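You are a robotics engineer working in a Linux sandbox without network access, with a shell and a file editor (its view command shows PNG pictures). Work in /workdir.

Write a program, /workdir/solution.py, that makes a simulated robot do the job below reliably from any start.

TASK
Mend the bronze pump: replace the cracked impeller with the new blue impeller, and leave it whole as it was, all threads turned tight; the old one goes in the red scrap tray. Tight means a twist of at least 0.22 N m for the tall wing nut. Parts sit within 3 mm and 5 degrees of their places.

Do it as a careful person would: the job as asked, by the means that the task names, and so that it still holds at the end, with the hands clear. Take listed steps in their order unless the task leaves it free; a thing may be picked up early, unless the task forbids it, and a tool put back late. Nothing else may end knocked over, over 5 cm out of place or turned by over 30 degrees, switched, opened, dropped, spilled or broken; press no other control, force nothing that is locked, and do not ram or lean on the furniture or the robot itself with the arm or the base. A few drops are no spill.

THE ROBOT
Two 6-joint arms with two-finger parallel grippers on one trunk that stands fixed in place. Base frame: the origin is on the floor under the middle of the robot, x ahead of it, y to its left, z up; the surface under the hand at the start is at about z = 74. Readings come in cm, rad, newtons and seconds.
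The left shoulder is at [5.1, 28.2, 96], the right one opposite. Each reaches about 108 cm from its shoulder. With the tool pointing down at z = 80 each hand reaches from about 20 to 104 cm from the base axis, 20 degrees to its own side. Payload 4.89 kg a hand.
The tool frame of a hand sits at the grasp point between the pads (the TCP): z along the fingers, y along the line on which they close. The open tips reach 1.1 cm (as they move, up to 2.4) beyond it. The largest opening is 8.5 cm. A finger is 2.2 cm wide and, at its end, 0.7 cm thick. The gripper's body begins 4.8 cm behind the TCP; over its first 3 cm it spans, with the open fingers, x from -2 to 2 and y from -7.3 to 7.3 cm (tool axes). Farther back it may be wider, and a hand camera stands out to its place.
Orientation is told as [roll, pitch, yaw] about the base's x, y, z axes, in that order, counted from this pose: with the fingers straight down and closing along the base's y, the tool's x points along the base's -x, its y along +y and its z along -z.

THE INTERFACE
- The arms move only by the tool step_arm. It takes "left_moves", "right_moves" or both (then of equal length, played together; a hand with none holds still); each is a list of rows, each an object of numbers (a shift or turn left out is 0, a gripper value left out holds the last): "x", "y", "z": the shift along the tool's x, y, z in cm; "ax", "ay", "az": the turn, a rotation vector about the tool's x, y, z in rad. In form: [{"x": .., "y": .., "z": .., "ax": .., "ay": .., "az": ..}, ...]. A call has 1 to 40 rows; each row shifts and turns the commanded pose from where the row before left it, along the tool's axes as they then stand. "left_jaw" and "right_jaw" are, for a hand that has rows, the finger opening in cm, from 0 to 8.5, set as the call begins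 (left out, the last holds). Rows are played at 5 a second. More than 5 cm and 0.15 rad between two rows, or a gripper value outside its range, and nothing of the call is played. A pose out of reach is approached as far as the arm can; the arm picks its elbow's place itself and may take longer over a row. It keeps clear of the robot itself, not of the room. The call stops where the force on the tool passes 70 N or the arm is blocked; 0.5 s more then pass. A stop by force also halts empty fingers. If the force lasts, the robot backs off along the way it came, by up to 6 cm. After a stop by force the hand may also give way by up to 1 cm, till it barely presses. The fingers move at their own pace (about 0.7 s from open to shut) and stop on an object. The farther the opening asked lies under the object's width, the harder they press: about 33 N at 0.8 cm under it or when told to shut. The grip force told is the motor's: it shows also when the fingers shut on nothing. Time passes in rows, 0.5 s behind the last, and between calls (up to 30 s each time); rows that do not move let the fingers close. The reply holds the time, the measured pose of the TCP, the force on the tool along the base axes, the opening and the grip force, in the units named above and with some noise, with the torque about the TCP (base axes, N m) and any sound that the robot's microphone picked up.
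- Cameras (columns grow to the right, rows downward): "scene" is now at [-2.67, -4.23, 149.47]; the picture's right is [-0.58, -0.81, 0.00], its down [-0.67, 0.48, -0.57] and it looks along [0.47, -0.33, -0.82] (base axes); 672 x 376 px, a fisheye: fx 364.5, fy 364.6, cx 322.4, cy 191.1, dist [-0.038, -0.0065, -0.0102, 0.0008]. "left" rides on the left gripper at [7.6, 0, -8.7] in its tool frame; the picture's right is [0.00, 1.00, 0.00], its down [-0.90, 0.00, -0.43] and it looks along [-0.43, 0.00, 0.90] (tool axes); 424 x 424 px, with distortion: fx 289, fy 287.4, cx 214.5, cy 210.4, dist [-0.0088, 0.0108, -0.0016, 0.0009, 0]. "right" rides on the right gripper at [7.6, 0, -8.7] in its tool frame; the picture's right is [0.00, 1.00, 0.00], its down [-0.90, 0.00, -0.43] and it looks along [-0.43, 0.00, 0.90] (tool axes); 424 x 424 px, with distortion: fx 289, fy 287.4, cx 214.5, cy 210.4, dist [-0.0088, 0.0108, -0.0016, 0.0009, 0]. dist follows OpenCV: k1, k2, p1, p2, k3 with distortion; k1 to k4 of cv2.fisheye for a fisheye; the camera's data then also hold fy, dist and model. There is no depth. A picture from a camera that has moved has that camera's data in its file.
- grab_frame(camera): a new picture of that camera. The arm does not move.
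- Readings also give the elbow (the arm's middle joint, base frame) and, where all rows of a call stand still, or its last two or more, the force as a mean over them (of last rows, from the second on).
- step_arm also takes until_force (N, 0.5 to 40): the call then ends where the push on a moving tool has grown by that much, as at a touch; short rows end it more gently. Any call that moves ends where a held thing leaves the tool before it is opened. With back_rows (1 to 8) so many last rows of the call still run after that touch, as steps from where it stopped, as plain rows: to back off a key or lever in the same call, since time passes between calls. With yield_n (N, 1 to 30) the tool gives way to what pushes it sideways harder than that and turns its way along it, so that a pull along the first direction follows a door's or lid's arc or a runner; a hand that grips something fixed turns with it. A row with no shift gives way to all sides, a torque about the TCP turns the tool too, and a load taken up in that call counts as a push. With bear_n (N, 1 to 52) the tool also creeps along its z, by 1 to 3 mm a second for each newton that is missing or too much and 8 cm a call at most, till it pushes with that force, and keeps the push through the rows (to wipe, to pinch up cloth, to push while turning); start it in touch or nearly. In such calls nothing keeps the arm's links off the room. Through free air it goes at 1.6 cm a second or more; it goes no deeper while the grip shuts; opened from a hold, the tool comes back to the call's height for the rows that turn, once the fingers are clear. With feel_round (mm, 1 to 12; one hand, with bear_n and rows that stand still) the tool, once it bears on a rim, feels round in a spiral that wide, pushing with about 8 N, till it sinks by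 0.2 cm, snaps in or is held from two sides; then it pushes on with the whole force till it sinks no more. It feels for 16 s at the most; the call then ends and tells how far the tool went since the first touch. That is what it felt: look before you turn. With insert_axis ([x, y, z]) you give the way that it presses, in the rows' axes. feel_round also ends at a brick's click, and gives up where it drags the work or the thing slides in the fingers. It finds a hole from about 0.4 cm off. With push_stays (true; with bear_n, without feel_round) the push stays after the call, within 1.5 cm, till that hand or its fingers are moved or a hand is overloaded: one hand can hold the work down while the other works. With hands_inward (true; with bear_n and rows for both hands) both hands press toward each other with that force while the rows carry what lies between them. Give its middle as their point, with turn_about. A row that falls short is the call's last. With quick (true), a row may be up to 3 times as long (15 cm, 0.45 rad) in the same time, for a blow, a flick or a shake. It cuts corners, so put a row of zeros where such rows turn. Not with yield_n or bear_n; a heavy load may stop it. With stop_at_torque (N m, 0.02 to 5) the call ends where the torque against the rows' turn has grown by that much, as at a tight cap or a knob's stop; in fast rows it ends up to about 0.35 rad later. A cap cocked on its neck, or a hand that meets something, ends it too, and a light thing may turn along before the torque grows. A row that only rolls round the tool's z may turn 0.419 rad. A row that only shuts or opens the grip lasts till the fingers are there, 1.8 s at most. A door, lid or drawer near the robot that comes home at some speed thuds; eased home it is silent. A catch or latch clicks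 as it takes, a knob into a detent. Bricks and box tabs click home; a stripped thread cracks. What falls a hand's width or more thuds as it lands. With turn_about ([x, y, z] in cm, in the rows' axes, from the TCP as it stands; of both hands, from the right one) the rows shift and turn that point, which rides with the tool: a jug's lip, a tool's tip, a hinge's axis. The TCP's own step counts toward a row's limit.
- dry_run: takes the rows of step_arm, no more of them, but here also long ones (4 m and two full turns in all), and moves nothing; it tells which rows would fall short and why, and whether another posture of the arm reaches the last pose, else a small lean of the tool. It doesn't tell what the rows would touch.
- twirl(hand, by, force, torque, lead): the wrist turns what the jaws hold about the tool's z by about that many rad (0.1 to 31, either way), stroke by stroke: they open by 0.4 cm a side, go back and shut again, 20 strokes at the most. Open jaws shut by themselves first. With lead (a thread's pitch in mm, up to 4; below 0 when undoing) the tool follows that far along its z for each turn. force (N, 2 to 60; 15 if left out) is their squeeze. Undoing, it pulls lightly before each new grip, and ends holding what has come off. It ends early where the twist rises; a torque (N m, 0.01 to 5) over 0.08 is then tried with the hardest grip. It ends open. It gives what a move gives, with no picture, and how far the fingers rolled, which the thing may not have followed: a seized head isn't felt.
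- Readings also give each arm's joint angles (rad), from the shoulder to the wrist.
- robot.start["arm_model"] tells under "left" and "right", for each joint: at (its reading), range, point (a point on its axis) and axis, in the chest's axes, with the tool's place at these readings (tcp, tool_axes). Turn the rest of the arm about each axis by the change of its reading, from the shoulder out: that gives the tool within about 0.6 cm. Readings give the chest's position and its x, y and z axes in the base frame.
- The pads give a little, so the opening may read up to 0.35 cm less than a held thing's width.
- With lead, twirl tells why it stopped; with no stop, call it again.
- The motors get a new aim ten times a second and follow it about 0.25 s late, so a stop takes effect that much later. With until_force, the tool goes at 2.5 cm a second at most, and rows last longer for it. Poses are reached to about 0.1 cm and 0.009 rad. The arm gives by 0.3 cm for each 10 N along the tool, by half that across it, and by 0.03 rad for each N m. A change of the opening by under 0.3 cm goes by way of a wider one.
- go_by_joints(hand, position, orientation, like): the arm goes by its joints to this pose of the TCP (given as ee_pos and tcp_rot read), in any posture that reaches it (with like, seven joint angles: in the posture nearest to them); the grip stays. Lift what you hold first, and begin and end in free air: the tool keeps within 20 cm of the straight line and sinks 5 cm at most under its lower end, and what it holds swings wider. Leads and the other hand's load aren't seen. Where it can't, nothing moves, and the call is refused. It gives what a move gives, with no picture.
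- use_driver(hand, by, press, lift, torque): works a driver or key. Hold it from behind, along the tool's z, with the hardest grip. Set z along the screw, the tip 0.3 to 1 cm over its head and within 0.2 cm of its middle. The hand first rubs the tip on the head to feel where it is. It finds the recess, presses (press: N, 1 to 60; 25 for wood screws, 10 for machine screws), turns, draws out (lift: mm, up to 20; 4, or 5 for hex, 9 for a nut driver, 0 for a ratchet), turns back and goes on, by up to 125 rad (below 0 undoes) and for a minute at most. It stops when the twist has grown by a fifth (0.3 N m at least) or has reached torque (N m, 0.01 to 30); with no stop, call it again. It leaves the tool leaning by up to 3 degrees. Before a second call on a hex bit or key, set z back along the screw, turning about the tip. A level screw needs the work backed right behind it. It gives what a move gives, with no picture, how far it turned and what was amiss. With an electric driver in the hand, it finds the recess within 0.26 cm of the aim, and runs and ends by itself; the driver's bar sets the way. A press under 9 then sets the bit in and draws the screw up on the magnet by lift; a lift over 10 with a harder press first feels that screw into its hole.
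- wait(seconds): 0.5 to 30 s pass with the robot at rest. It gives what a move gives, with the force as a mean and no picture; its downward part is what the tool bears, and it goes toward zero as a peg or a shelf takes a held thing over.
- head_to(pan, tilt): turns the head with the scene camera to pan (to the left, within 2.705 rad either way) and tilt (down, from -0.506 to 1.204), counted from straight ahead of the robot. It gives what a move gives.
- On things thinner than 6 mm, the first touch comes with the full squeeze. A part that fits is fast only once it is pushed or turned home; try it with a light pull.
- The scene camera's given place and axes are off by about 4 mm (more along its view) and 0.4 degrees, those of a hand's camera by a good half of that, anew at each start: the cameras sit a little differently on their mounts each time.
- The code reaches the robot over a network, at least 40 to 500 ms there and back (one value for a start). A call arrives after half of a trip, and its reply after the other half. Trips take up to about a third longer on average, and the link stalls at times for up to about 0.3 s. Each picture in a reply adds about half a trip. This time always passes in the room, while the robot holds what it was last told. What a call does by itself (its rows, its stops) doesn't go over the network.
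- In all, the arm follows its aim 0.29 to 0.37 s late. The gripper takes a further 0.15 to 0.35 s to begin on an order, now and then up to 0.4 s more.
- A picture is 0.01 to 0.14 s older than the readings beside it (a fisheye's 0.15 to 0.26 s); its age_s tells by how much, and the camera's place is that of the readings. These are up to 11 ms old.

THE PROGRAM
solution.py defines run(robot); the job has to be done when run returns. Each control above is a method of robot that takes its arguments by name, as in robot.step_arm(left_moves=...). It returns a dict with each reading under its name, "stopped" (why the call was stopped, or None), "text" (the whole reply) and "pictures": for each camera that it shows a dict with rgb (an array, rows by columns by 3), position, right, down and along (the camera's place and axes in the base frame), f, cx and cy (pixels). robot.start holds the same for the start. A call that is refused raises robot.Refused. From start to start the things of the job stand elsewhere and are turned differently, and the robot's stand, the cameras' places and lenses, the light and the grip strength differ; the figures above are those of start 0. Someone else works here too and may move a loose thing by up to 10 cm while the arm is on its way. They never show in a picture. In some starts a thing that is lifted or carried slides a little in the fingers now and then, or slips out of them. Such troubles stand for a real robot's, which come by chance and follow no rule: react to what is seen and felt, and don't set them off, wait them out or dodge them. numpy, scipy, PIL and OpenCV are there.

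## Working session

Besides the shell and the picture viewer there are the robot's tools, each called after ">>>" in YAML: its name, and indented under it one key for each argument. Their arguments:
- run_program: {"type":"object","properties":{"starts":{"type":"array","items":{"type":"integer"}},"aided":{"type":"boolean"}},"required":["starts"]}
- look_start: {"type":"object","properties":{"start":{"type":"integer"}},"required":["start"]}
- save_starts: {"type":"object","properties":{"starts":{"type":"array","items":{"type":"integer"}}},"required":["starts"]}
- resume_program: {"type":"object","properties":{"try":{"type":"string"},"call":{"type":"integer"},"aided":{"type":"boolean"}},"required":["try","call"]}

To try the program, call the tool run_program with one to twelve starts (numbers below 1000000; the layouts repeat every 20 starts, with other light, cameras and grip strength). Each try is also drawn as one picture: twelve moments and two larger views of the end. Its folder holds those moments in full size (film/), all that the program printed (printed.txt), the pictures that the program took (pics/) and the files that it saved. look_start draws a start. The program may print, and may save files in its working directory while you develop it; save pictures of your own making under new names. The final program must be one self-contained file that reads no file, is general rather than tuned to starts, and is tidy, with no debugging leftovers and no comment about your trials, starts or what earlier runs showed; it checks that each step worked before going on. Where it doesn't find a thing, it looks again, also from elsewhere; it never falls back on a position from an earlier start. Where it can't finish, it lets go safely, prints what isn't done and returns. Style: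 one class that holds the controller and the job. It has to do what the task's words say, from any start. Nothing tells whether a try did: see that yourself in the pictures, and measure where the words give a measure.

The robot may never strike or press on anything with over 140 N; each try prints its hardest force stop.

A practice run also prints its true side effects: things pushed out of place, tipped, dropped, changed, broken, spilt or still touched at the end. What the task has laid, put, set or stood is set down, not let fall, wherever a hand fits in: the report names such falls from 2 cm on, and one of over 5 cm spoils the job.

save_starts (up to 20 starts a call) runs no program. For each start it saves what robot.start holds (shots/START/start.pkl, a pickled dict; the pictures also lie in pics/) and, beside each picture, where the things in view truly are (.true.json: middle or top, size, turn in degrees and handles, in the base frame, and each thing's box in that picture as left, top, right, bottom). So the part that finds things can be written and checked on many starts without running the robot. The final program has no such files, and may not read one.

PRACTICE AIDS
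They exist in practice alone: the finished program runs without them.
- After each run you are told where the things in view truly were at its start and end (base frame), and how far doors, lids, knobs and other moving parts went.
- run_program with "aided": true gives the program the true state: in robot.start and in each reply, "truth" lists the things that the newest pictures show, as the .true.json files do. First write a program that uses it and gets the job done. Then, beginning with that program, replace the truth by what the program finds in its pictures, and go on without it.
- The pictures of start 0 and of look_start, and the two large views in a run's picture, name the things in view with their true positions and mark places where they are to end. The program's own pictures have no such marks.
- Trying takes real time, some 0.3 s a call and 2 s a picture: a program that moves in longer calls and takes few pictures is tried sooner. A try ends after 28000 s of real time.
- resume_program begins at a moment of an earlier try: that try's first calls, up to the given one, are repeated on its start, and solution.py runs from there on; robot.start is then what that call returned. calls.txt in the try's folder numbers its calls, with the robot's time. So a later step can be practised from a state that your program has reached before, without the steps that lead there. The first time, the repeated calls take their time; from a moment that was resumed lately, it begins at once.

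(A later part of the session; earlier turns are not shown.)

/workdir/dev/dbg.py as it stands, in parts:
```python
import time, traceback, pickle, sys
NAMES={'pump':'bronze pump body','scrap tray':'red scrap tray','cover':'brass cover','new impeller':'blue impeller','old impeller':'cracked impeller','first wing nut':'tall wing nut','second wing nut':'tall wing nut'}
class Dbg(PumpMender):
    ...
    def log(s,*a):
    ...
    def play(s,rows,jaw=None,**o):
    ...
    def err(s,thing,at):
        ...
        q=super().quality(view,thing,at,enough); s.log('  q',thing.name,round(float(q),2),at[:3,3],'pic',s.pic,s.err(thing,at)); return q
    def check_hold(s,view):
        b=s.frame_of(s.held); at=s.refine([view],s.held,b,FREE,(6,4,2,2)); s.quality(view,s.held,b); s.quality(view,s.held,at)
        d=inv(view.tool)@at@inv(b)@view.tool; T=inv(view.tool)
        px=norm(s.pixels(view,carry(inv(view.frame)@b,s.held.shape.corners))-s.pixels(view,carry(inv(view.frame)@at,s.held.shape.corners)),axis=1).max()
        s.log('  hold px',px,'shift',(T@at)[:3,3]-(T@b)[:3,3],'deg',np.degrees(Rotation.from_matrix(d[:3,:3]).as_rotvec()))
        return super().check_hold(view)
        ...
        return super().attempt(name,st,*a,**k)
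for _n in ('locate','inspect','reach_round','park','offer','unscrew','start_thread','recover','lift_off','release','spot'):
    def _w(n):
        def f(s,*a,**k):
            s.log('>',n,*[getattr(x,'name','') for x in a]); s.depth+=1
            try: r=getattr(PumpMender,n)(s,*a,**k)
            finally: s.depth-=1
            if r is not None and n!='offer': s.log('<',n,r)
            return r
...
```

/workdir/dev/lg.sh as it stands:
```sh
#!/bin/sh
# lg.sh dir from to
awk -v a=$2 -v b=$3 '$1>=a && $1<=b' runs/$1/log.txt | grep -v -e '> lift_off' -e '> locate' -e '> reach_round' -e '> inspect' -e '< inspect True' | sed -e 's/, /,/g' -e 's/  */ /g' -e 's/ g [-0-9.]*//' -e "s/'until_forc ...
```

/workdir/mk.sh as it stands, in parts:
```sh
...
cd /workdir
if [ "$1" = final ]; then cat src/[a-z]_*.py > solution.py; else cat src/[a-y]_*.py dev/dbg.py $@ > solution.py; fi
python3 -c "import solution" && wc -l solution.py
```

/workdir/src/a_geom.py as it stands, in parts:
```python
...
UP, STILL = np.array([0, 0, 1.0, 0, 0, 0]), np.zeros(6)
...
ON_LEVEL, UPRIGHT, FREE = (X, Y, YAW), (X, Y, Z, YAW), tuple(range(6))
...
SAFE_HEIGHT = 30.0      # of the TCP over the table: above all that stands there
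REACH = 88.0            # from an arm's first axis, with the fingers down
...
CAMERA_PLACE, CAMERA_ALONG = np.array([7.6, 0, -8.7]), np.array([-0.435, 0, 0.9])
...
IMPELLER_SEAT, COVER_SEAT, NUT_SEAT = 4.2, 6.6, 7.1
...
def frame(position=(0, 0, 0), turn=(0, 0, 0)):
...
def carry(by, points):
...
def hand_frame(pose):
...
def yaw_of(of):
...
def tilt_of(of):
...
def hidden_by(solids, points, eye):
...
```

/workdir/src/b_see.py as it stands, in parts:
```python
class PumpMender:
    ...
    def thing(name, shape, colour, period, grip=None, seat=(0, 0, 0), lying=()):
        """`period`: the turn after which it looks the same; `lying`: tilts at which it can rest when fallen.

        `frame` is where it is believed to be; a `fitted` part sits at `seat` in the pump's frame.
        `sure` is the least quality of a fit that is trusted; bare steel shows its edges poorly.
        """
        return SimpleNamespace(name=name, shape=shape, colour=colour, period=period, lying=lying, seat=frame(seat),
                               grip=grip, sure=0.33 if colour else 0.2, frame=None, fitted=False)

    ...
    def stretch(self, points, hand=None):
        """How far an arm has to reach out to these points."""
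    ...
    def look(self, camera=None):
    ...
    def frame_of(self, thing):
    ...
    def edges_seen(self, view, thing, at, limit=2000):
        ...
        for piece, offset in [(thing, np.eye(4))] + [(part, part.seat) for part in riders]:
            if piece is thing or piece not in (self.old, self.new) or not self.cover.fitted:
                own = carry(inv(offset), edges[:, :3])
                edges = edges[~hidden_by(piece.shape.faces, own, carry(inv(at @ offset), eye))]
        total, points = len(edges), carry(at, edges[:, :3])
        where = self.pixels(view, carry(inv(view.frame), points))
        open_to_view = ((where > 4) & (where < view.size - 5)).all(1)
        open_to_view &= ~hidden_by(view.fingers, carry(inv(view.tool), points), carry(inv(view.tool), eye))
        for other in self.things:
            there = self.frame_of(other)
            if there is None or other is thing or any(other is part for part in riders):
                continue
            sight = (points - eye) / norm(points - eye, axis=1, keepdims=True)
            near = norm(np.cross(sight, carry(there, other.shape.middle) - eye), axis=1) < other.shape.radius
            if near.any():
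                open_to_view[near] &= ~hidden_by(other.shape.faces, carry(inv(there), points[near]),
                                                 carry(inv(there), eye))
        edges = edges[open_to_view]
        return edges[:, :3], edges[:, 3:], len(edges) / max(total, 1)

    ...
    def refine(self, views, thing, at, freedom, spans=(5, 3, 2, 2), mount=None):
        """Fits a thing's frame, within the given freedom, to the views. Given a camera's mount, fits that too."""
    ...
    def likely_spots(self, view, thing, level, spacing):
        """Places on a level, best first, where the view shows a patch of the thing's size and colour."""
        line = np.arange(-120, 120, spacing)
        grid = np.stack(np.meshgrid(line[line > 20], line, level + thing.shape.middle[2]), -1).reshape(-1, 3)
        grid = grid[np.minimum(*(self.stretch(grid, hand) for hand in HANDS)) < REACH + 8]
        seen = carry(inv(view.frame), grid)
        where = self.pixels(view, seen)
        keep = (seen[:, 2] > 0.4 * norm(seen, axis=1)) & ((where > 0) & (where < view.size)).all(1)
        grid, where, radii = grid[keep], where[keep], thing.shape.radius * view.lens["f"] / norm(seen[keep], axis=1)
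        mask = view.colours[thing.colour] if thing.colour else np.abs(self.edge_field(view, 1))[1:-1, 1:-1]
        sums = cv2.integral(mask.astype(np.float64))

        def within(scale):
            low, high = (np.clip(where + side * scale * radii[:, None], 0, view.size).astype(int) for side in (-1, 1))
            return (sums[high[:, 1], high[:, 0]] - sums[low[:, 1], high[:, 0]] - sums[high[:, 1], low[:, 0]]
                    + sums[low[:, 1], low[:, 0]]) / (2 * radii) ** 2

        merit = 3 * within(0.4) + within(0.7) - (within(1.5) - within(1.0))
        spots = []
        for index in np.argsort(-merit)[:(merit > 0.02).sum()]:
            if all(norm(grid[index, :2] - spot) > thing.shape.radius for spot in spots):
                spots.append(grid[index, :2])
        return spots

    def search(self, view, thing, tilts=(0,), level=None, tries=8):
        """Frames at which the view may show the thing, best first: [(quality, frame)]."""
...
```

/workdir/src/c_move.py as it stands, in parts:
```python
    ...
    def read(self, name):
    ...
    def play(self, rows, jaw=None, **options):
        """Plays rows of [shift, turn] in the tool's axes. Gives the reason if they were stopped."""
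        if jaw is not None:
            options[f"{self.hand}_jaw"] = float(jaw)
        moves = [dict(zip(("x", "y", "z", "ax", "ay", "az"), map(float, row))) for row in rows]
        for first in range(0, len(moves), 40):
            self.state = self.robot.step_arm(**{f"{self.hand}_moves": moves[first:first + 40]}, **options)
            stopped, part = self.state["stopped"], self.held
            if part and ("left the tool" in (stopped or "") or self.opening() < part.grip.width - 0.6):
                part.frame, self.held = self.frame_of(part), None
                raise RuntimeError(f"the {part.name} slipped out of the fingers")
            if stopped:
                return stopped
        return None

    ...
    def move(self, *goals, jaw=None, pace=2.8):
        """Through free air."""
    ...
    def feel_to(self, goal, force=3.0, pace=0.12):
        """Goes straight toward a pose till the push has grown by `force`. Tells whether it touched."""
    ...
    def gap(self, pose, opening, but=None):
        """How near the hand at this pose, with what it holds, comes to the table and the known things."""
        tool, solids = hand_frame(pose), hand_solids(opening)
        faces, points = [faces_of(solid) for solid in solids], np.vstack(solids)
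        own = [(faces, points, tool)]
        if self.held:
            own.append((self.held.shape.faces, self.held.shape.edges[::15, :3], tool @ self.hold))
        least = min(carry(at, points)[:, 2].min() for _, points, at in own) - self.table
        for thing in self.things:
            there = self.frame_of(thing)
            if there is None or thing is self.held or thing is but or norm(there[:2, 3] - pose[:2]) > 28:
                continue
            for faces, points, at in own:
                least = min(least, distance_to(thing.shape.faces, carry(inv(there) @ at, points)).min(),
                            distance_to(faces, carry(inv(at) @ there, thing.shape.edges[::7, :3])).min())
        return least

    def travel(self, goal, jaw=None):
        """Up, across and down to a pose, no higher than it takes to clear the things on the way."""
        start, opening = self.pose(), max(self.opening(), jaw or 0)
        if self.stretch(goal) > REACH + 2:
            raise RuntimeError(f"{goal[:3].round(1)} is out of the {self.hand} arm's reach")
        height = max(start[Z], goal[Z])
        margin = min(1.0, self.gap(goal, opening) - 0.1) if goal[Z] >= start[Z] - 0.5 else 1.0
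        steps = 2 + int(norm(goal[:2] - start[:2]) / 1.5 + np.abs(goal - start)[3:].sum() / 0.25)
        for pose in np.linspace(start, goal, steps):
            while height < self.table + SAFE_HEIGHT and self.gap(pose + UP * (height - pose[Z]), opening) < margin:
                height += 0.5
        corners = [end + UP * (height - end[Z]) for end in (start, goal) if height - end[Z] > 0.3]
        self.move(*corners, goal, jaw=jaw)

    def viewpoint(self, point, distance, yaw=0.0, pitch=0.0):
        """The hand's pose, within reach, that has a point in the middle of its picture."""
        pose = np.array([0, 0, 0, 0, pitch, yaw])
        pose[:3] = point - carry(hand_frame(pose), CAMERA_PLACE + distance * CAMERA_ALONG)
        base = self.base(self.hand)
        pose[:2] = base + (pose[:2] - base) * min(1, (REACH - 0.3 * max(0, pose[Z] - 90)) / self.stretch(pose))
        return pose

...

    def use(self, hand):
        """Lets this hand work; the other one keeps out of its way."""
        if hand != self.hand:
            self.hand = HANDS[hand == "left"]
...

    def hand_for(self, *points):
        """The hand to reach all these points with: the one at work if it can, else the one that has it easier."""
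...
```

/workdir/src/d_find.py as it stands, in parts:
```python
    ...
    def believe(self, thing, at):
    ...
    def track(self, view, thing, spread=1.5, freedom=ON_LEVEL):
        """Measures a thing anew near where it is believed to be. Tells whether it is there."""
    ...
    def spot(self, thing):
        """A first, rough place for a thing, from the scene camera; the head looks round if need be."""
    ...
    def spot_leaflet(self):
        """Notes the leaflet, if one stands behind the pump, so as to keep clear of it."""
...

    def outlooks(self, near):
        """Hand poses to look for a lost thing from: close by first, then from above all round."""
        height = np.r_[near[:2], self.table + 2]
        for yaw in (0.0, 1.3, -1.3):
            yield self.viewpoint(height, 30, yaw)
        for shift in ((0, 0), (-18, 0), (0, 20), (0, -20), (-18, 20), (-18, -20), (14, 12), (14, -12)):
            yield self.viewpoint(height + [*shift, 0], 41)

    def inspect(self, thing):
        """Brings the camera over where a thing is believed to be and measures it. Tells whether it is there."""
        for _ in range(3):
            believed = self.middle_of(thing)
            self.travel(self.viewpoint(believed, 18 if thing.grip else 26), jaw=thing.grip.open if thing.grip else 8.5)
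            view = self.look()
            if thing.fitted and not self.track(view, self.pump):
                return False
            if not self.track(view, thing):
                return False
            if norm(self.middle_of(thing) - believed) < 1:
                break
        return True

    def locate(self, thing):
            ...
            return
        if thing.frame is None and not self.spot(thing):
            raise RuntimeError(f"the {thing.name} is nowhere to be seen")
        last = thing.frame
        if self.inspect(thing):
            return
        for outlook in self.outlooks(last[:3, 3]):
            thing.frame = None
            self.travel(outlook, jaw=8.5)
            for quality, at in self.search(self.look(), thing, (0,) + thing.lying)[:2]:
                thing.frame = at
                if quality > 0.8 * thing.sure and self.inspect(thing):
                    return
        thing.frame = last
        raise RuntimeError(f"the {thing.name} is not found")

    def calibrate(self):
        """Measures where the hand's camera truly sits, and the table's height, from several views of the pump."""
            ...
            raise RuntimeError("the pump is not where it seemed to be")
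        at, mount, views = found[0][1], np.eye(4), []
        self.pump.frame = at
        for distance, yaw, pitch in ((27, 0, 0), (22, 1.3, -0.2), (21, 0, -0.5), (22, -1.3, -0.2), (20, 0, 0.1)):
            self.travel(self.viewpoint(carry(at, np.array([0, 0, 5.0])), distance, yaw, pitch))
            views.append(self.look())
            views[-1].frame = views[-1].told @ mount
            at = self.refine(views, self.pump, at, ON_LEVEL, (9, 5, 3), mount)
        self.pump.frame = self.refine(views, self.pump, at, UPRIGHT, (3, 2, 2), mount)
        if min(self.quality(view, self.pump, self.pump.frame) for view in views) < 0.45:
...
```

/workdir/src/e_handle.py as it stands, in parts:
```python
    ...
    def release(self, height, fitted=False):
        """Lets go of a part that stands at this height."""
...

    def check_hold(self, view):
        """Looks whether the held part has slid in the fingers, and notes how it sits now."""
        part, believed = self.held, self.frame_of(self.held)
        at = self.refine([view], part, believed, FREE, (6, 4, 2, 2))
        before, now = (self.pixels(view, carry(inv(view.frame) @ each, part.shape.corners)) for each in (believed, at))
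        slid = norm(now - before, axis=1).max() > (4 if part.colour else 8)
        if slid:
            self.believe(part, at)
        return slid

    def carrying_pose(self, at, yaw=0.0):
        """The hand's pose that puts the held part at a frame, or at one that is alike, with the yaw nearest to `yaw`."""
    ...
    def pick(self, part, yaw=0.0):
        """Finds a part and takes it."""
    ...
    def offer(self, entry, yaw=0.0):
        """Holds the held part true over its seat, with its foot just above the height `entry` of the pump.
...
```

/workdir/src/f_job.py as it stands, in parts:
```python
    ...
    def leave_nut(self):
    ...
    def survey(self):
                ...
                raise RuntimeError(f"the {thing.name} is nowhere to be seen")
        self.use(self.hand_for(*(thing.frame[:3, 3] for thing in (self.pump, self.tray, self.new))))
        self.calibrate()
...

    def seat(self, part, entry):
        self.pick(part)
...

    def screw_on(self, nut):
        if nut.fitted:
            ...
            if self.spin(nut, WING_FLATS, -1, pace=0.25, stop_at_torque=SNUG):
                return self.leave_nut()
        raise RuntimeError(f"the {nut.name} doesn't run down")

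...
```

```bash
cd /workdir && python3 - <<'E'
def sub(f,a,b):
    s=open(f).read(); assert a in s,(f,a); open(f,'w').write(s.replace(a,b,1))
def block(f,a,b,new):
    s=open(f).read(); i=s.index(a); j=s.index(b,i) if b else len(s); open(f,'w').write(s[:i]+new+s[j:])
c='src/c_move.py'
sub(c,"or norm(there[:2, 3] - pose[:2]) > 28:","or norm(there[:2, 3] - pose[:2]) > thing.shape.radius + 22:")
sub(c,"corners = [end + UP * (height - end[Z]) for end in (start, goal) if height - end[Z] > 0.3]","corners = [self.within_reach(end + UP * (height - end[Z])) for end in (start, goal) if height - end[Z] > 0.3]")
block(c,"    def viewpoint(","    def use(",'''    def within_reach(self, pose):
        """A high pose, drawn in as far as the arm needs."""
        base, limit = self.base(self.hand), REACH + 2 - 0.4 * max(0, pose[Z] - 88)
        return np.r_[base + (pose[:2] - base) * min(1, limit / self.stretch(pose)), pose[2:]]

    def viewpoint(self, point, distance, yaw=0.0, pitch=0.0):
        """The hand's pose, within reach and clear of things, that has a point in the middle of its picture."""
        pose = np.array([0, 0, 0, 0, pitch, yaw])
        pose[:3] = point - carry(hand_frame(pose), CAMERA_PLACE + distance * CAMERA_ALONG)
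        pose = self.within_reach(pose)
        if pose[Z] < self.table + SAFE_HEIGHT and self.gap(pose, 8.5) < 1:
            return self.viewpoint(point, distance + 2, yaw, pitch)
        return pose

    def withdraw(self):
        """Takes the hand up and aside, clear of the work."""
        high = np.r_[self.pose()[:2], max(self.pose()[Z], self.table + SAFE_HEIGHT), 0, 0, 0]
        base = self.base(self.hand)
        self.move(self.within_reach(high), np.r_[base + [42, np.sign(base[1]) * -4], high[2:]])

''')
d='src/d_find.py'
block(d,"    def outlooks(","    def inspect(",'''    def outlooks(self, near):
        """Pairs of high poses to look for a lost thing from: at where it was, then all round."""
        for shift in ((0, 0), (6, 0), (-14, 0), (0, 18), (0, -18), (-18, 22), (-18, -22), (12, 14), (12, -14)):
            point = np.r_[near[:2] + shift, self.table + 2]
            yield [self.viewpoint(point, 31, yaw) for yaw in ((0.6, -0.6) if shift != (6, 0) else (-1.7, 1.7))]

    def hunt(self, thing, outlook):
        """The frame at which two views agree that a thing is, if any."""
        views, found = [], [(thing.sure, None)]
        for pose in outlook:
            self.travel(pose, jaw=8.5)
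            views.append(self.look())
        self.track(views[-1], self.pump)
        for view in views:
            for level in (self.table, self.table + COVER_SEAT):
                for quality, at in self.search(view, thing, (0,) + thing.lying, level)[:3]:
                    at = self.refine(views, thing, at, FREE, (6, 4, 3, 2, 2))
                    found.append((min(self.quality(each, thing, at) for each in views) - 0.03 * tilt_of(at), at))
        return max(found, key=lambda entry: entry[0])[1]

''')
block(d,"        for outlook in self.outlooks(last","        thing.frame = last",'''        for outlook in self.outlooks(last[:3, 3]):
            thing.frame = None
            thing.frame = self.hunt(thing, outlook)
            if thing.frame is not None and self.inspect(thing):
                return
''')
sub(d,"        at, mount, views = found[0][1], np.eye(4), []\n        self.pump.frame = at\n","""        at, mount, views = found[0][1], np.eye(4), []
        if not self.mounts:
            error = self.pump.frame[:3, 3] - at[:3, 3]
            for thing in self.things:
                if thing.frame is not None:
                    thing.frame = frame(-error) @ thing.frame
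        self.pump.frame = at
""")
sub(d,"        if thing.frame is None and not self.spot(thing):\n            raise RuntimeError(f\"the {thing.name} is nowhere to be seen\")\n        last = thing.frame\n        if self.inspect(thing):",
"        if thing.frame is None and not self.spot(thing):\n            raise RuntimeError(f\"the {thing.name} is nowhere to be seen\")\n        last = thing.frame\n        if not thing.dropped and self.inspect(thing):")
sub(d,"            if thing.frame is not None and self.inspect(thing):\n                return\n","            if thing.frame is not None and self.inspect(thing):\n                thing.dropped = False\n                return\n")
b='src/b_see.py'
sub(b,"frame=None, fitted=False)","frame=None, fitted=False, dropped=False)")
sub(b,"        seen = carry(inv(view.frame), grid)\n","""        for other in self.things:
            if other.shape is thing.shape and other is not thing and self.frame_of(other) is not None:
                grid = grid[norm(grid[:, :2] - self.frame_of(other)[:2, 3], axis=1) > thing.shape.radius]
        if level > self.table + 1:
            grid = grid[norm(grid[:, :2] - self.pump.frame[:2, 3], axis=1) < 6]
        if self.leaflet.frame is not None:
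            board = inv(self.leaflet.frame)
            grid = grid[~hidden_by(self.leaflet.shape.faces, carry(board, grid), carry(board, view.frame[:3, 3]))]
        seen = carry(inv(view.frame), grid)
""")
sub(c,"part.frame, self.held = self.frame_of(part), None","part.frame, part.dropped, self.held = self.frame_of(part), True, None")
e='src/e_handle.py'
block(e,"    def check_hold(","    def carrying_pose(",'''    def check_hold(self, view):
        """Measures how the held part sits in the fingers. Tells whether it has slid there."""
        part, believed = self.held, self.frame_of(self.held)
        level = self.refine([view], part, believed, ON_LEVEL, (6, 4, 2, 2))
        free = self.refine([view], part, level, FREE, (6, 4, 2, 2))
        tipped = self.quality(view, part, free) > self.quality(view, part, level) + 0.12
        self.believe(part, free if tipped else level)
        return tipped or norm(level[:3, 3] - believed[:3, 3]) > 0.3

''')
f='src/f_job.py'
block(f,"    def seat(","    def screw_on(",'''    def press_home(self, seated, entry):
        """Lowers the held part over its shaft or studs, rocking it where it sticks. Tells whether it got home."""
        self.feel_to(seated - 0.4 * UP, force=5, pace=0.2)
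        rock = np.array([0, 0, 0, 0, 0, 0.05])
        for push in (12, 12, 18, 24, 24):
            before = self.pose()[Z]
            if before < seated[Z] + 0.6 and push > 12 and self.read("force")[Z] > 8:
                break
            give = hand_frame(self.pose())[:3, :3].T @ (0.02 * self.read("force") * [1, 1, 0])
            self.play([np.r_[give, 0, 0, 0]] + [rock, -rock, -rock, rock] * 3, bear_n=push)
            if self.pose()[Z] > before - 0.05:
                break
        return self.pose()[Z] < seated[Z] + 0.15

    def seat(self, part, entry):
        self.pick(part)
        part.seat = frame((0, 0, IMPELLER_SEAT if part is self.new else COVER_SEAT), (0, 0, yaw_of(part.seat)))
        for _ in range(3):
            seated = self.offer(entry)
            if self.press_home(seated, entry):
                return self.release(self.table + part.seat[Z, 3], fitted=True)
            self.feel_to(self.pose() + (seated[Z] + entry + 0.8 - part.seat[Z, 3] - self.pose()[Z]) * UP, 20, 0.4)
        raise RuntimeError(f"the {part.name} doesn't go home")

''')
sub(f,"        self.use(self.hand_for(","        self.spot_leaflet()\n        self.use(self.hand_for(")
sub(f,'''                return self.leave_nut()
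        raise RuntimeError(f"the {nut.name} doesn't get tight")''','''                twist = abs(self.read("moment")[Z])
                print(f"The {nut.name} holds a twist of {twist:.2f} N m.")
                return self.leave_nut()
        raise RuntimeError(f"the {nut.name} doesn't get tight")''')
g='dev/dbg.py'
sub(g,"'new impeller':","'leaflet':'leaflet','new impeller':")
block(g,"    def check_hold(","    def calibrate(",'''    def check_hold(s,view):
        b=s.frame_of(s.held); s.log('  hold before',s.held.name,s.err(s.held,b)); r=super().check_hold(view)
        s.log('  hold after',r,s.err(s.held,s.frame_of(s.held))); return r
''')
sub(g,"'spot'):","'spot','hunt'):")
sub(g,"if r is not None and n!='offer':","if r is not None and n not in ('offer','hunt'):")
E
sed -i 's/            if before < seated\[Z\] + 0.6 and push > 12 and self.read("force")\[Z\] > 8:/            if before < seated[Z] + 0.15 and self.read("force")[Z] > 6:/' src/f_job.py
./mk.sh && python3 dev/t1.py 2>&1 | tail -22 | cut -c1-200
```

```text
1135 solution.py
init 0.28574681282043457
0 | bronz q0.66 e1.2 y-0 next 0.43 3.1s | blue  q0.43 e1.2 y2 next 0.14 1.1s | red s q0.88 e0.8 y-0 next 0.55 1.7s
1 | bronz q0.69 e1.7 y0 next 0.35 2.9s | blue  q0.46 e1.4 y-1 next 0.19 0.9s | red s q0.90 e1.4 y-1 next 0.44 1.2s
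2 | bronz q0.67 e0.8 y-0 next 0.37 2.5s | blue  q0.20 e2.8 y-9 next 0.13 0.8s | red s q0.88 e0.7 y-2 next 0.46 1.4s
3 | bronz q0.63 e0.5 y-0 next 0.40 2.2s | blue  q0.40 e0.3 y-1 next 0.18 0.8s | red s q0.90 e0.1 y-1 next 0.49 1.3s
4 | bronz q0.67 e0.7 y-0 next 0.42 2.7s | blue  q0.41 e0.5 y-1 next 0.12 0.9s | red s q0.91 e0.8 y0 next 0.53 1.4s
5 | bronz q0.70 e0.8 y-0 next 0.38 2.7s | blue  q0.42 e0.9 y-2 next 0.14 0.9s | red s q0.89 e0.6 y-2 next 0.44 1.1s
6 | bronz q0.65 e0.7 y-1 next 0.34 2.0s | blue  q0.34 e0.5 y-1 next 0.14 1.0s | red s q0.91 e0.2 y-1 next 0.47 1.3s
7 | bronz q0.62 e0.7 y1 next 0.47 2.5s | blue  q0.49 e0.5 y1 next 0.18 1.1s | red s q0.89 e0.6 y-1 next 0.55 1.3s
8 | bronz q0.64 e1.6 y0 next 0.32 2.4s | blue  q0.37 e1.4 y-2 next 0.18 0.7s | red s q0.88 e1.4 y-2 next 0.48 1.0s
9 | bronz q0.64 e1.2 y1 next 0.34 1.8s | blue  q0.45 e1.0 y-1 next 0.16 0.6s | red s q0.86 e1.1 y4 next 0.55 1.0s
10 | bronz q0.64 e0.6 y-0 next 0.33 2.4s | blue  q0.41 e0.4 y-0 next 0.26 0.8s | red s q0.90 e0.1 y-1 next 0.51 1.0s
11 | bronz q0.63 e0.8 y1 next 0.39 2.1s | blue  q0.34 e0.9 y-1 next 0.21 0.7s | red s q0.90 e0.7 y3 next 0.48 1.1s
12 | bronz q0.67 e1.3 y0 next 0.48 2.2s | blue  q0.44 e1.0 y-1 next 0.24 0.7s | red s q0.90 e1.3 y-0 next 0.50 1.1s
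13 | bronz q0.65 e0.8 y1 next 0.29 2.1s | blue  q0.43 e0.7 y1 next 0.24 0.6s | red s q0.90 e1.0 y-0 next 0.46 1.2s
14 | bronz q0.65 e0.6 y1 next 0.29 2.2s | blue  q0.43 e0.5 y0 next 0.22 0.8s | red s q0.90 e0.7 y-1 next 0.38 1.3s
15 | bronz q0.69 e0.6 y0 next 0.28 2.4s | blue  q0.46 e0.7 y-1 next 0.28 0.8s | red s q0.89 e0.8 y-1 next 0.40 1.4s
16 | bronz q0.65 e1.4 y0 next 0.34 2.0s | blue  q0.39 e1.0 y-2 next 0.14 0.8s | red s q0.92 e1.1 y2 next 0.47 1.4s
17 | bronz q0.62 e1.3 y-0 next 0.33 1.8s | blue  q0.46 e0.8 y-2 next 0.23 0.8s | red s q0.91 e0.8 y-1 next 0.50 1.4s
18 | bronz q0.64 e1.0 y1 next 0.43 1.4s | blue  q0.34 e1.2 y-1 next 0.20 0.5s | red s q0.94 e1.2 y2 next 0.48 0.7s
19 | bronz q0.66 e1.1 y0 next 0.43 1.3s | blue  q0.41 e0.9 y-0 next 0.15 0.4s | red s q0.90 e0.9 y-1 next 0.47 0.8s
```

>>> run_program:
  starts: [1,2,3,4,5,6,7,8,9,10,11,17]
  aided: true

```text
start 1: the program ran to its end; ended at 745 s after 275 calls; force stops 0; side effects: none; picture: runs/017_start1/film.png
truly, at the start (base frame, cm): blue impeller middle [50.9, -7.5, 75.8], turned -139.0 degrees; brass cover middle [61.7, 14.0, 81.5], turned -90.0 degrees; tall wing nut middle [61.7, 18.6, 82.5], turned -90.0 degrees; tall wing nut middle [61.7, 9.4, 82.5], turned -90.0 degrees; red scrap tray top [62.7, -13.5, 74.4], turned -90.0 degrees; red scrap tray middle [62.7, -13.5, 75.6], turned -90.0 degrees; blue towel middle [62.7, -32.8, 75.5], its own corners [[64.5, -26.0, 74.2], [67.7, -33.8, 74.1], [61.1, -41.6, 74.1], [50.4, -35.2, 74.1]], 27% lying open; bronze pump body middle [61.7, 14.0, 78.0], turned -90.0 degrees; leaflet middle [91.7, 2.6, 87.3], turned -91.0 degrees
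truly, at the end (base frame, cm): brass cover middle [61.7, 14.0, 81.5], turned -90.0 degrees; tall wing nut middle [61.7, 18.6, 82.5], turned -28.0 degrees; tall wing nut middle [61.7, 9.4, 82.5], turned -28.0 degrees; cracked impeller middle [63.0, -13.5, 76.2], turned -90.0 degrees; red scrap tray top [62.7, -13.5, 74.4], turned -90.0 degrees; blue towel middle [62.7, -32.8, 75.5], its own corners [[64.5, -26.0, 74.2], [67.7, -33.8, 74.1], [61.1, -41.6, 74.1], [50.4, -35.2, 74.1]], 27% lying open; bronze pump body middle [61.7, 14.0, 78.0], turned -90.0 degrees; red wiper middle [69.0, -55.8, 75.5], its own corners [[63.2, -46.5, 74.1], [63.8, -55.7, 74.1], [75.8, -60.0, 74.1], [70.8, -49.1, 74.3]], 27% lying open; red scrap tray middle [62.7, -13.5, 75.6], turned -90.0 degrees
The first wing nut holds a twist of 0.20 N m.
The second wing nut holds a twist of 0.18 N m.
The pump is mended.
t 745.2 calls 275 cpu 17

start 2: the program ran to its end; ended at 806 s after 288 calls; force stops 0; side effects: none; picture: runs/017_start2/film.png
truly, at the start (base frame, cm): blue impeller middle [77.5, 11.1, 75.8], turned 87.0 degrees; brass cover middle [66.7, 14.0, 81.5], turned -90.0 degrees; tall wing nut middle [66.7, 18.6, 82.5], turned -90.0 degrees; tall wing nut middle [66.7, 9.4, 82.5], turned -90.0 degrees; red scrap tray top [67.7, -13.5, 74.4], turned -90.0 degrees; bronze pump body middle [66.7, 14.0, 78.0], turned -90.0 degrees; red scrap tray middle [67.7, -13.5, 75.6], turned -90.0 degrees; blue towel middle [67.7, -32.8, 75.5], its own corners [[69.5, -26.0, 74.2], [72.7, -33.8, 74.1], [66.1, -41.6, 74.1], [55.4, -35.2, 74.1]], 27% lying open
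truly, at the end (base frame, cm): brass cover middle [66.7, 13.9, 81.5], turned -90.0 degrees; tall wing nut middle [66.7, 18.6, 82.5], turned -27.0 degrees; tall wing nut middle [66.7, 9.4, 82.5], turned -27.0 degrees; cracked impeller middle [67.9, -13.7, 76.2], turned -90.0 degrees; red scrap tray top [67.7, -13.5, 74.4], turned -90.0 degrees; blue towel middle [67.7, -32.8, 75.5], its own corners [[69.5, -26.0, 74.2], [72.7, -33.8, 74.1], [66.1, -41.6, 74.1], [55.4, -35.2, 74.1]], 27% lying open; bronze pump body middle [66.7, 14.0, 78.0], turned -90.0 degrees; red wiper middle [74.0, -55.8, 75.5], its own corners [[68.2, -46.5, 74.1], [68.8, -55.7, 74.1], [80.8, -60.0, 74.1], [75.8, -49.1, 74.3]], 27% lying open
The first wing nut holds a twist of 0.19 N m.
The second wing nut holds a twist of 0.11 N m.
The pump is mended.
t 806.0 calls 288 cpu 22

start 3: the program ran to its end; ended at 851 s after 272 calls; force stops 0; side effects: none; picture: runs/017_start3/film.png
truly, at the start (base frame, cm): blue impeller middle [68.2, -5.8, 75.8], turned -75.0 degrees; brass cover middle [71.7, 9.0, 81.5], turned -90.0 degrees; tall wing nut middle [71.7, 13.6, 82.5], turned -90.0 degrees; tall wing nut middle [71.7, 4.4, 82.5], turned -90.0 degrees; red scrap tray top [72.7, -18.5, 74.4], turned -90.0 degrees; blue towel middle [72.7, -37.8, 75.5], its own corners [[74.5, -31.0, 74.2], [77.7, -38.8, 74.1], [71.1, -46.6, 74.1], [60.4, -40.2, 74.1]], 27% lying open; red scrap tray middle [72.7, -18.5, 75.6], turned -90.0 degrees; bronze pump body middle [71.7, 9.0, 78.0], turned -90.0 degrees; red wiper middle [79.0, -60.8, 75.5], its own corners [[73.2, -51.5, 74.1], [73.8, -60.7, 74.1], [85.8, -65.0, 74.1], [80.8, -54.1, 74.3]], 27% lying open
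truly, at the end (base frame, cm): brass cover middle [71.6, 9.2, 81.5], turned -90.0 degrees; tall wing nut middle [71.6, 13.7, 82.5], turned -27.0 degrees; tall wing nut middle [71.6, 4.5, 82.5], turned -28.0 degrees; cracked impeller middle [72.9, -18.5, 76.2], turned -90.0 degrees; red scrap tray top [72.7, -18.5, 74.4], turned -90.0 degrees; blue towel middle [72.7, -37.8, 75.5], its own corners [[74.5, -31.0, 74.2], [77.7, -38.8, 74.1], [71.1, -46.6, 74.1], [60.4, -40.2, 74.1]], 27% lying open; red scrap tray middle [72.7, -18.5, 75.6], turned -90.0 degrees
The first wing nut holds a twist of 0.23 N m.
The second wing nut holds a twist of 0.29 N m.
The pump is mended.
t 851.0 calls 272 cpu 17

start 4: the program ran to its end; ended at 759 s after 282 calls; force stops 0; side effects: none; picture: runs/017_start4/film.png
truly, at the start (base frame, cm): blue impeller middle [46.7, -1.8, 75.8], turned 120.0 degrees; brass cover middle [66.7, 9.0, 81.5], turned -90.0 degrees; tall wing nut middle [66.7, 13.6, 82.5], turned -90.0 degrees; tall wing nut middle [66.7, 4.4, 82.5], turned -90.0 degrees; red scrap tray top [67.7, -18.5, 74.4], turned -90.0 degrees; red scrap tray middle [67.7, -18.5, 75.6], turned -90.0 degrees; blue towel middle [67.7, -37.8, 75.5], its own corners [[69.5, -31.0, 74.2], [72.7, -38.8, 74.1], [66.1, -46.6, 74.1], [55.4, -40.2, 74.1]], 27% lying open; bronze pump body middle [66.7, 9.0, 78.0], turned -90.0 degrees
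truly, at the end (base frame, cm): blue impeller middle [66.6, 9.0, 80.0], turned 151.0 degrees; brass cover middle [66.5, 9.0, 81.5], turned -90.0 degrees; tall wing nut middle [66.5, 13.6, 82.5], turned -27.0 degrees; tall wing nut middle [66.5, 4.4, 82.5], turned -27.0 degrees; cracked impeller middle [68.0, -18.6, 76.2], turned -89.0 degrees; red scrap tray top [67.7, -18.5, 74.4], turned -90.0 degrees; blue towel middle [67.7, -37.8, 75.5], its own corners [[69.5, -31.0, 74.2], [72.7, -38.8, 74.1], [66.1, -46.6, 74.1], [55.4, -40.2, 74.1]], 27% lying open; red scrap tray middle [67.7, -18.5, 75.6], turned -90.0 degrees; red wiper middle [74.0, -60.8, 75.5], its own corners [[68.2, -51.5, 74.1], [68.8, -60.7, 74.1], [80.8, -65.0, 74.1], [75.8, -54.1, 74.3]], 27% lying open
The first wing nut holds a twist of 0.15 N m.
The second wing nut holds a twist of 0.07 N m.
The pump is mended.
t 758.8 calls 282 cpu 21

start 5: the program ran to its end; ended at 203 s after 82 calls; force stops 0; side effects: none; picture: runs/017_start5/film.png
truly, at the start (base frame, cm): blue impeller middle [64.8, -1.7, 75.8], turned -176.0 degrees; brass cover middle [56.7, 14.0, 81.5], turned -90.0 degrees; tall wing nut middle [56.7, 18.6, 82.5], turned -90.0 degrees; tall wing nut middle [56.7, 9.4, 82.5], turned -90.0 degrees; red scrap tray top [57.7, -13.5, 74.4], turned -90.0 degrees; red scrap tray middle [57.7, -13.5, 75.6], turned -90.0 degrees; bronze pump body middle [56.7, 14.0, 78.0], turned -90.0 degrees; blue towel middle [57.7, -32.8, 75.5], its own corners [[59.5, -26.0, 74.2], [62.7, -33.8, 74.1], [56.1, -41.6, 74.1], [45.4, -35.2, 74.1]], 27% lying open; leaflet middle [85.2, 25.9, 87.3], turned -84.0 degrees
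truly, at the end (base frame, cm): blue impeller middle [64.8, -1.7, 75.8], turned -176.0 degrees; brass cover middle [56.7, 14.0, 81.5], turned -90.0 degrees; tall wing nut middle [49.7, 27.0, 75.4], turned -89.0 degrees; tall wing nut middle [56.7, 9.4, 82.5], turned -90.0 degrees; bronze pump body middle [56.7, 14.0, 78.0], turned -90.0 degrees; leaflet middle [85.2, 25.9, 87.3], turned -84.0 degrees; red scrap tray middle [57.7, -13.5, 75.6], turned -90.0 degrees
While trying to take off the first wing nut: the hand didn't get to [49.7 26.9 79.4  0.  -0.   0. ]: it fell short
While trying to take off the second wing nut: the hand didn't get to [56.4  9.3 90.   0.   0.   0. ]: it fell short
While trying to take off the second wing nut: the hand didn't get to [49.5 27.  88.   0.  -0.   0. ]: it fell short
While trying to take off the second wing nut: the hand didn't get to [49.5 27.  88.1  0.  -0.   0. ]: it fell short
Not done: take off the second wing nut; take off the cover; put the old impeller in the scrap tray; fit the new impeller; put the cover back; screw on the first wing nut; screw on the second wing nut; tighten the first wing nut; tighten the second wing nut
"solution.py", line 1133, in run
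    try: d.run()
         ~~~~~^^
  File "solution.py", line 1063, in run
    self.withdraw()
    ~~~~~~~~~~~~~^^
  File "solution.py", line 614, in withdraw
    self.move(self.within_reach(high), np.r_[base + [42, np.sign(base[1]) * -4], high[2:]])
    ~~~~~~~~~^^^^^^^^^^^^^^^^^^^^^^^^^^^^^^^^^^^^^^^^^^^^^^^^^^^^^^^^^^^^^^^^^^^^^^^^^^^^^^
  File "solution.py", line 550, in move
    raise RuntimeError(f"the hand didn't get to {goals[-1].round(1)}: {stopped or 'it fell short'}")
RuntimeError: the hand didn't get to [ 48. -38. 104.   0.   0.   0.]: it fell short

t 202.7 calls 82 cpu 13

start 6: the program ran to its end; ended at 248 s after 78 calls; force stops 0; side effects: none; picture: runs/017_start6/film.png
truly, at the start (base frame, cm): blue impeller middle [77.8, -16.1, 75.8], turned 22.0 degrees; brass cover middle [71.7, -1.0, 81.5], turned -90.0 degrees; tall wing nut middle [71.7, 3.6, 82.5], turned -90.0 degrees; red scrap tray top [72.7, -28.5, 74.4], turned -90.0 degrees; blue towel middle [72.7, -47.8, 75.5], its own corners [[74.5, -41.0, 74.2], [77.7, -48.8, 74.1], [71.1, -56.6, 74.1], [60.4, -50.2, 74.1]], 27% lying open; red scrap tray middle [72.7, -28.5, 75.6], turned -90.0 degrees; bronze pump body middle [71.7, -1.0, 78.0], turned -90.0 degrees; red wiper middle [79.0, -70.8, 75.5], its own corners [[73.2, -61.5, 74.1], [73.8, -70.7, 74.1], [85.8, -75.0, 74.1], [80.8, -64.1, 74.3]], 27% lying open
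truly, at the end (base frame, cm): blue impeller middle [77.8, -16.1, 75.8], turned 22.0 degrees; brass cover middle [71.7, -1.0, 81.5], turned -90.0 degrees; tall wing nut middle [66.9, 14.3, 75.4], turned -84.0 degrees; red scrap tray top [72.7, -28.5, 74.4], turned -90.0 degrees; blue towel middle [72.7, -47.8, 75.5], its own corners [[74.5, -41.0, 74.2], [77.7, -48.8, 74.1], [71.1, -56.6, 74.1], [60.4, -50.2, 74.1]], 27% lying open; red scrap tray middle [72.7, -28.5, 75.6], turned -90.0 degrees
While trying to take off the first wing nut: the first wing nut slipped out of the fingers
While trying to take off the first wing nut: the first wing nut is no longer between the fingers
While trying to take off the first wing nut: the first wing nut is no longer between the fingers
Not done: take off the first wing nut; take off the second wing nut; take off the cover; put the old impeller in the scrap tray; fit the new impeller; put the cover back; screw on the first wing nut; screw on the second wing nut; tighten the first wing nut; tighten the second wing nut
t 247.5 calls 78 cpu 33

start 7: the program ran to its end; ended at 814 s after 291 calls; force stops 0; side effects: none; picture: runs/017_start7/film.png
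truly, at the start (base frame, cm): blue impeller middle [55.0, -4.4, 75.8], turned 84.0 degrees; brass cover middle [66.7, 4.0, 81.5], turned -90.0 degrees; tall wing nut middle [66.7, 8.6, 82.5], turned -90.0 degrees; red scrap tray top [67.7, -23.5, 74.4], turned -90.0 degrees; red scrap tray middle [67.7, -23.5, 75.6], turned -90.0 degrees; blue towel middle [67.7, -42.8, 75.5], its own corners [[69.5, -36.0, 74.2], [72.7, -43.8, 74.1], [66.1, -51.6, 74.1], [55.4, -45.2, 74.1]], 27% lying open; bronze pump body middle [66.7, 4.0, 78.0], turned -90.0 degrees; leaflet middle [85.8, 12.5, 87.3], turned -91.0 degrees
truly, at the end (base frame, cm): brass cover middle [66.6, 4.1, 81.5], turned -90.0 degrees; tall wing nut middle [66.6, 8.6, 82.5], turned -29.0 degrees; cracked impeller middle [68.0, -23.6, 76.2], turned -85.0 degrees; red scrap tray top [67.7, -23.5, 74.4], turned -90.0 degrees; blue towel middle [67.7, -42.8, 75.5], its own corners [[69.5, -36.0, 74.2], [72.7, -43.8, 74.1], [66.1, -51.6, 74.1], [55.4, -45.2, 74.1]], 27% lying open; red scrap tray middle [67.7, -23.5, 75.6], turned -90.0 degrees
While trying to fit the new impeller: the new impeller slipped out of the fingers
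The first wing nut holds a twist of 0.14 N m.
The second wing nut holds a twist of 0.15 N m.
The pump is mended.
t 813.7 calls 291 cpu 26

start 8: the program ran to its end; ended at 780 s after 271 calls; force stops 0; side effects: none; picture: runs/017_start8/film.png
truly, at the start (base frame, cm): blue impeller middle [55.6, 0.3, 75.8], turned -67.0 degrees; brass cover middle [66.7, 9.0, 81.5], turned -90.0 degrees; tall wing nut middle [66.7, 13.6, 82.5], turned -90.0 degrees; tall wing nut middle [66.7, 4.4, 82.5], turned -90.0 degrees; red scrap tray top [67.7, -18.5, 74.4], turned -90.0 degrees; red scrap tray middle [67.7, -18.5, 75.6], turned -90.0 degrees; blue towel middle [67.7, -37.8, 75.5], its own corners [[69.5, -31.0, 74.2], [72.7, -38.8, 74.1], [66.1, -46.6, 74.1], [55.4, -40.2, 74.1]], 27% lying open; bronze pump body middle [66.7, 9.0, 78.0], turned -90.0 degrees; leaflet middle [92.8, 15.0, 87.3], turned -92.0 degrees
truly, at the end (base frame, cm): brass cover middle [66.8, 9.1, 81.5], turned -90.0 degrees; tall wing nut middle [66.8, 13.7, 82.5], turned -27.0 degrees; cracked impeller middle [67.7, -18.5, 76.2], turned -90.0 degrees; red scrap tray top [67.7, -18.5, 74.4], turned -90.0 degrees; blue towel middle [67.7, -37.8, 75.5], its own corners [[69.5, -31.0, 74.2], [72.7, -38.8, 74.1], [66.1, -46.6, 74.1], [55.4, -40.2, 74.1]], 27% lying open; red scrap tray middle [67.7, -18.5, 75.6], turned -90.0 degrees; red wiper middle [74.0, -60.8, 75.5], its own corners [[68.2, -51.5, 74.1], [68.8, -60.7, 74.1], [80.8, -65.0, 74.1], [75.8, -54.1, 74.3]], 27% lying open
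The first wing nut holds a twist of 0.33 N m.
The second wing nut holds a twist of 0.18 N m.
The pump is mended.
t 779.8 calls 271 cpu 20

start 9: the program ran to its end; ended at 577 s after 210 calls; force stops 0; side effects: ip nut0 is still touched; picture: runs/017_start9/film.png
truly, at the start (base frame, cm): blue impeller middle [51.0, -6.6, 75.8], turned 136.0 degrees; brass cover middle [71.7, 4.0, 81.5], turned -90.0 degrees; tall wing nut middle [71.7, 8.6, 82.5], turned -90.0 degrees; tall wing nut middle [71.7, -0.6, 82.5], turned -90.0 degrees; red scrap tray top [76.0, -14.6, 74.4], turned 34.0 degrees; bronze pump body middle [71.7, 4.0, 78.0], turned -90.0 degrees; red scrap tray middle [76.0, -14.6, 75.6], turned 34.0 degrees; blue towel middle [72.7, -42.8, 75.5], its own corners [[74.5, -36.0, 74.2], [77.7, -43.8, 74.1], [71.1, -51.6, 74.1], [60.4, -45.2, 74.1]], 27% lying open
truly, at the end (base frame, cm): blue impeller middle [71.7, 4.1, 80.0], turned 149.0 degrees; brass cover middle [71.7, 4.0, 81.5], turned -90.0 degrees; tall wing nut middle [47.7, -37.7, 102.2], turned -85.0 degrees; tall wing nut middle [64.6, -9.1, 75.4], turned -90.0 degrees; cracked impeller middle [75.8, -14.6, 76.2], turned -90.0 degrees; red scrap tray top [76.0, -14.6, 74.4], turned 34.0 degrees; blue towel middle [72.7, -42.8, 75.5], its own corners [[74.5, -36.0, 74.2], [77.7, -43.8, 74.1], [71.1, -51.6, 74.1], [60.4, -45.2, 74.1]], 27% lying open
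While trying to screw on the first wing nut: the first wing nut doesn't take the thread
While trying to screw on the first wing nut: the first wing nut didn't come to stand where it should
While trying to screw on the first wing nut: the first wing nut didn't come to stand where it should
Not done: screw on the first wing nut; screw on the second wing nut; tighten the first wing nut; tighten the second wing nut
t 576.7 calls 210 cpu 37

start 10: the program ran to its end; ended at 808 s after 283 calls; force stops 0; side effects: none; picture: runs/017_start10/film.png
truly, at the start (base frame, cm): blue impeller middle [66.5, -1.2, 75.8], turned -44.0 degrees; brass cover middle [66.7, 14.0, 81.5], turned -90.0 degrees; tall wing nut middle [66.7, 18.6, 82.5], turned -90.0 degrees; tall wing nut middle [66.7, 9.4, 82.5], turned -90.0 degrees; red scrap tray top [67.7, -13.5, 74.4], turned -90.0 degrees; red scrap tray middle [67.7, -13.5, 75.6], turned -90.0 degrees; bronze pump body middle [66.7, 14.0, 78.0], turned -90.0 degrees; blue towel middle [67.7, -32.8, 75.5], its own corners [[69.5, -26.0, 74.2], [72.7, -33.8, 74.1], [66.1, -41.6, 74.1], [55.4, -35.2, 74.1]], 27% lying open; leaflet middle [95.5, 24.2, 87.3], turned -91.0 degrees
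truly, at the end (base frame, cm): brass cover middle [66.7, 14.0, 81.5], turned -90.0 degrees; tall wing nut middle [66.7, 18.6, 82.5], turned -28.0 degrees; tall wing nut middle [66.7, 9.4, 82.5], turned -35.0 degrees; cracked impeller middle [68.0, -13.5, 76.2], turned -97.0 degrees; red scrap tray top [67.7, -13.5, 74.4], turned -90.0 degrees; blue towel middle [67.7, -32.8, 75.5], its own corners [[69.5, -26.0, 74.2], [72.7, -33.8, 74.1], [66.1, -41.6, 74.1], [55.4, -35.2, 74.1]], 27% lying open; bronze pump body middle [66.7, 14.0, 78.0], turned -90.0 degrees; red wiper middle [74.0, -55.8, 75.5], its own corners [[68.2, -46.5, 74.1], [68.8, -55.7, 74.1], [80.8, -60.0, 74.1], [75.8, -49.1, 74.3]], 27% lying open; red scrap tray middle [67.7, -13.5, 75.6], turned -90.0 degrees
While trying to screw on the second wing nut: the second wing nut slipped out of the fingers
The first wing nut holds a twist of 0.10 N m.
The second wing nut holds a twist of 0.16 N m.
The pump is mended.
t 807.5 calls 283 cpu 40

start 11: the program ran to its end; ended at 737 s after 277 calls; force stops 0; side effects: none; picture: runs/017_start11/film.png
truly, at the start (base frame, cm): blue impeller middle [70.6, 5.4, 75.8], turned -66.0 degrees; brass cover middle [66.7, 19.0, 81.5], turned -90.0 degrees; tall wing nut middle [66.7, 23.6, 82.5], turned -90.0 degrees; tall wing nut middle [66.7, 14.4, 82.5], turned -90.0 degrees; red scrap tray top [55.8, -1.2, 74.4], turned -110.0 degrees; blue towel middle [67.7, -27.8, 75.5], its own corners [[69.5, -21.0, 74.2], [72.7, -28.8, 74.1], [66.1, -36.6, 74.1], [55.4, -30.2, 74.1]], 27% lying open; red scrap tray middle [55.8, -1.2, 75.6], turned -110.0 degrees; bronze pump body middle [66.7, 19.0, 78.0], turned -90.0 degrees
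truly, at the end (base frame, cm): brass cover middle [66.7, 18.9, 81.5], turned -91.0 degrees; tall wing nut middle [66.7, 23.6, 82.5], turned -28.0 degrees; tall wing nut middle [66.7, 14.4, 82.5], turned -27.0 degrees; cracked impeller middle [55.8, -1.1, 76.2], turned -90.0 degrees; red scrap tray top [55.8, -1.2, 74.4], turned -110.0 degrees; blue towel middle [67.7, -27.8, 75.5], its own corners [[69.5, -21.0, 74.2], [72.7, -28.8, 74.1], [66.1, -36.6, 74.1], [55.4, -30.2, 74.1]], 27% lying open; bronze pump body middle [66.7, 19.0, 78.0], turned -90.0 degrees; red wiper middle [74.0, -50.8, 75.5], its own corners [[68.2, -41.5, 74.1], [68.8, -50.7, 74.1], [80.8, -55.0, 74.1], [75.8, -44.1, 74.3]], 27% lying open
The first wing nut holds a twist of 0.18 N m.
The second wing nut holds a twist of 0.23 N m.
The pump is mended.
t 736.9 calls 277 cpu 19

start 17: the program ran to its end; ended at 481 s after 176 calls; force stops 0; side effects: none; picture: runs/017_start17/film.png
truly, at the start (base frame, cm): blue impeller middle [62.3, 9.6, 75.8], turned 56.0 degrees; brass cover middle [76.7, 14.0, 81.5], turned -90.0 degrees; tall wing nut middle [76.7, 18.6, 82.5], turned -90.0 degrees; tall wing nut middle [76.7, 9.4, 82.5], turned -90.0 degrees; red scrap tray top [75.6, -10.0, 74.4], turned -89.0 degrees; red scrap tray middle [75.6, -10.0, 75.6], turned -89.0 degrees; blue towel middle [77.7, -32.8, 75.5], its own corners [[79.5, -26.0, 74.2], [82.7, -33.8, 74.1], [76.1, -41.6, 74.1], [65.4, -35.2, 74.1]], 27% lying open; bronze pump body middle [76.7, 14.0, 78.0], turned -90.0 degrees
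truly, at the end (base frame, cm): blue impeller middle [76.7, 14.0, 80.0], turned 30.0 degrees; brass cover middle [61.8, 19.9, 74.9], turned -89.0 degrees; cracked impeller middle [75.7, -10.0, 76.2], turned -90.0 degrees; red scrap tray top [75.6, -10.0, 74.4], turned -89.0 degrees; blue towel middle [77.7, -32.8, 75.5], its own corners [[79.5, -26.0, 74.2], [82.7, -33.8, 74.1], [76.1, -41.6, 74.1], [65.4, -35.2, 74.1]], 27% lying open
While trying to put the cover back: the cover slipped out of the fingers
While trying to put the cover back: the cover has fallen over
While trying to put the cover back: the cover has fallen over
Not done: put the cover back; screw on the first wing nut; screw on the second wing nut; tighten the first wing nut; tighten the second wing nut
t 480.6 calls 176 cpu 21
```

```bash
cd /workdir; for s in 5 6 7 9 10 17; do echo "-- $s"; grep '!!!!!' runs/017_start$s/log.txt | cut -c1-110 | head -3; done; echo; dev/lg.sh 017_start5 62 70 220; echo; grep -h 'fell short\|stopped' runs/017_start5/calls.txt | head
```

```text
-- 5
  56  165.8 !!!!! the hand didn't get to [49.7 26.9 79.4  0.  -0.   0. ]: it fell short
  77  196.1 !!!!! the hand didn't get to [56.4  9.3 90.   0.   0.   0. ]: it fell short
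-- 6
  57  184.3 !!!!! the first wing nut slipped out of the fingers
  70  227.4 !!!!! the first wing nut is no longer between the fingers
  77  241.1 !!!!! the first wing nut is no longer between the fingers
-- 7
 150  399.3 !!!!! the new impeller slipped out of the fingers
-- 9
 199  547.2 !!!!! the first wing nut doesn't take the thread
-- 10
 212  584.9 !!!!! the second wing nut slipped out of the fingers
-- 17
 163  446.0 !!!!! the cover slipped out of the fingers
 171  469.1 !!!!! the cover has fallen over
 175  475.2 !!!!! the cover has fallen over

 62 175.4 play 4 4.8 [49.78,27.0,78.04,0.005,-0.001,0.0] F [-1.2,-1.3,0.4] Mz 0.0 w 4.87 
 63 176.7 play 3 [49.75,26.91,82.03,0.005,-0.001,0.0] F [0.4,0.0,0.1] Mz -0.02 w 4.87 
 64 178.0 play 3 4.8 [49.56,26.98,83.05,-0.002,-0.002,0.0] F [-0.8,0.1,-1.5] Mz -0.04 w 4.87 
 65 178.0 q first wing nut 0.39 [49.717,26.907,74.029] pic 65 err [0.02,-0.09,0.08] yaw -0.9 tilt 0.0/0
 66 179.7 play 3 4.8 [49.74,26.92,80.84,-0.002,-0.002,0.0] F [0.8,-0.3,-0.5] Mz -0.04 w 4.87 
 67 182.2 play 9 {uf: 4} [49.71,27.0,78.02,-0.002,-0.002,0.0] F [0.3,-0.2,-0.1] Mz 0.0 w 4.87 
 68 182.2 q first wing nut 0.52 [49.752,26.93,74.029] pic 68 err [0.05,-0.07,0.08] yaw 0.1 tilt 0.0/0
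 69 184.6 play 4 2.7 [49.68,26.96,78.0,0.003,-0.002,0.0] F [0.1,0.5,-0.1] Mz -0.02 w 3.56 
 70 186.5 play 6 {uf: 15} [49.68,26.96,80.22,0.003,-0.002,0.0] F [0.9,0.5,-0.2] Mz -0.01 w 3.56 
 70 186.5 > park
```

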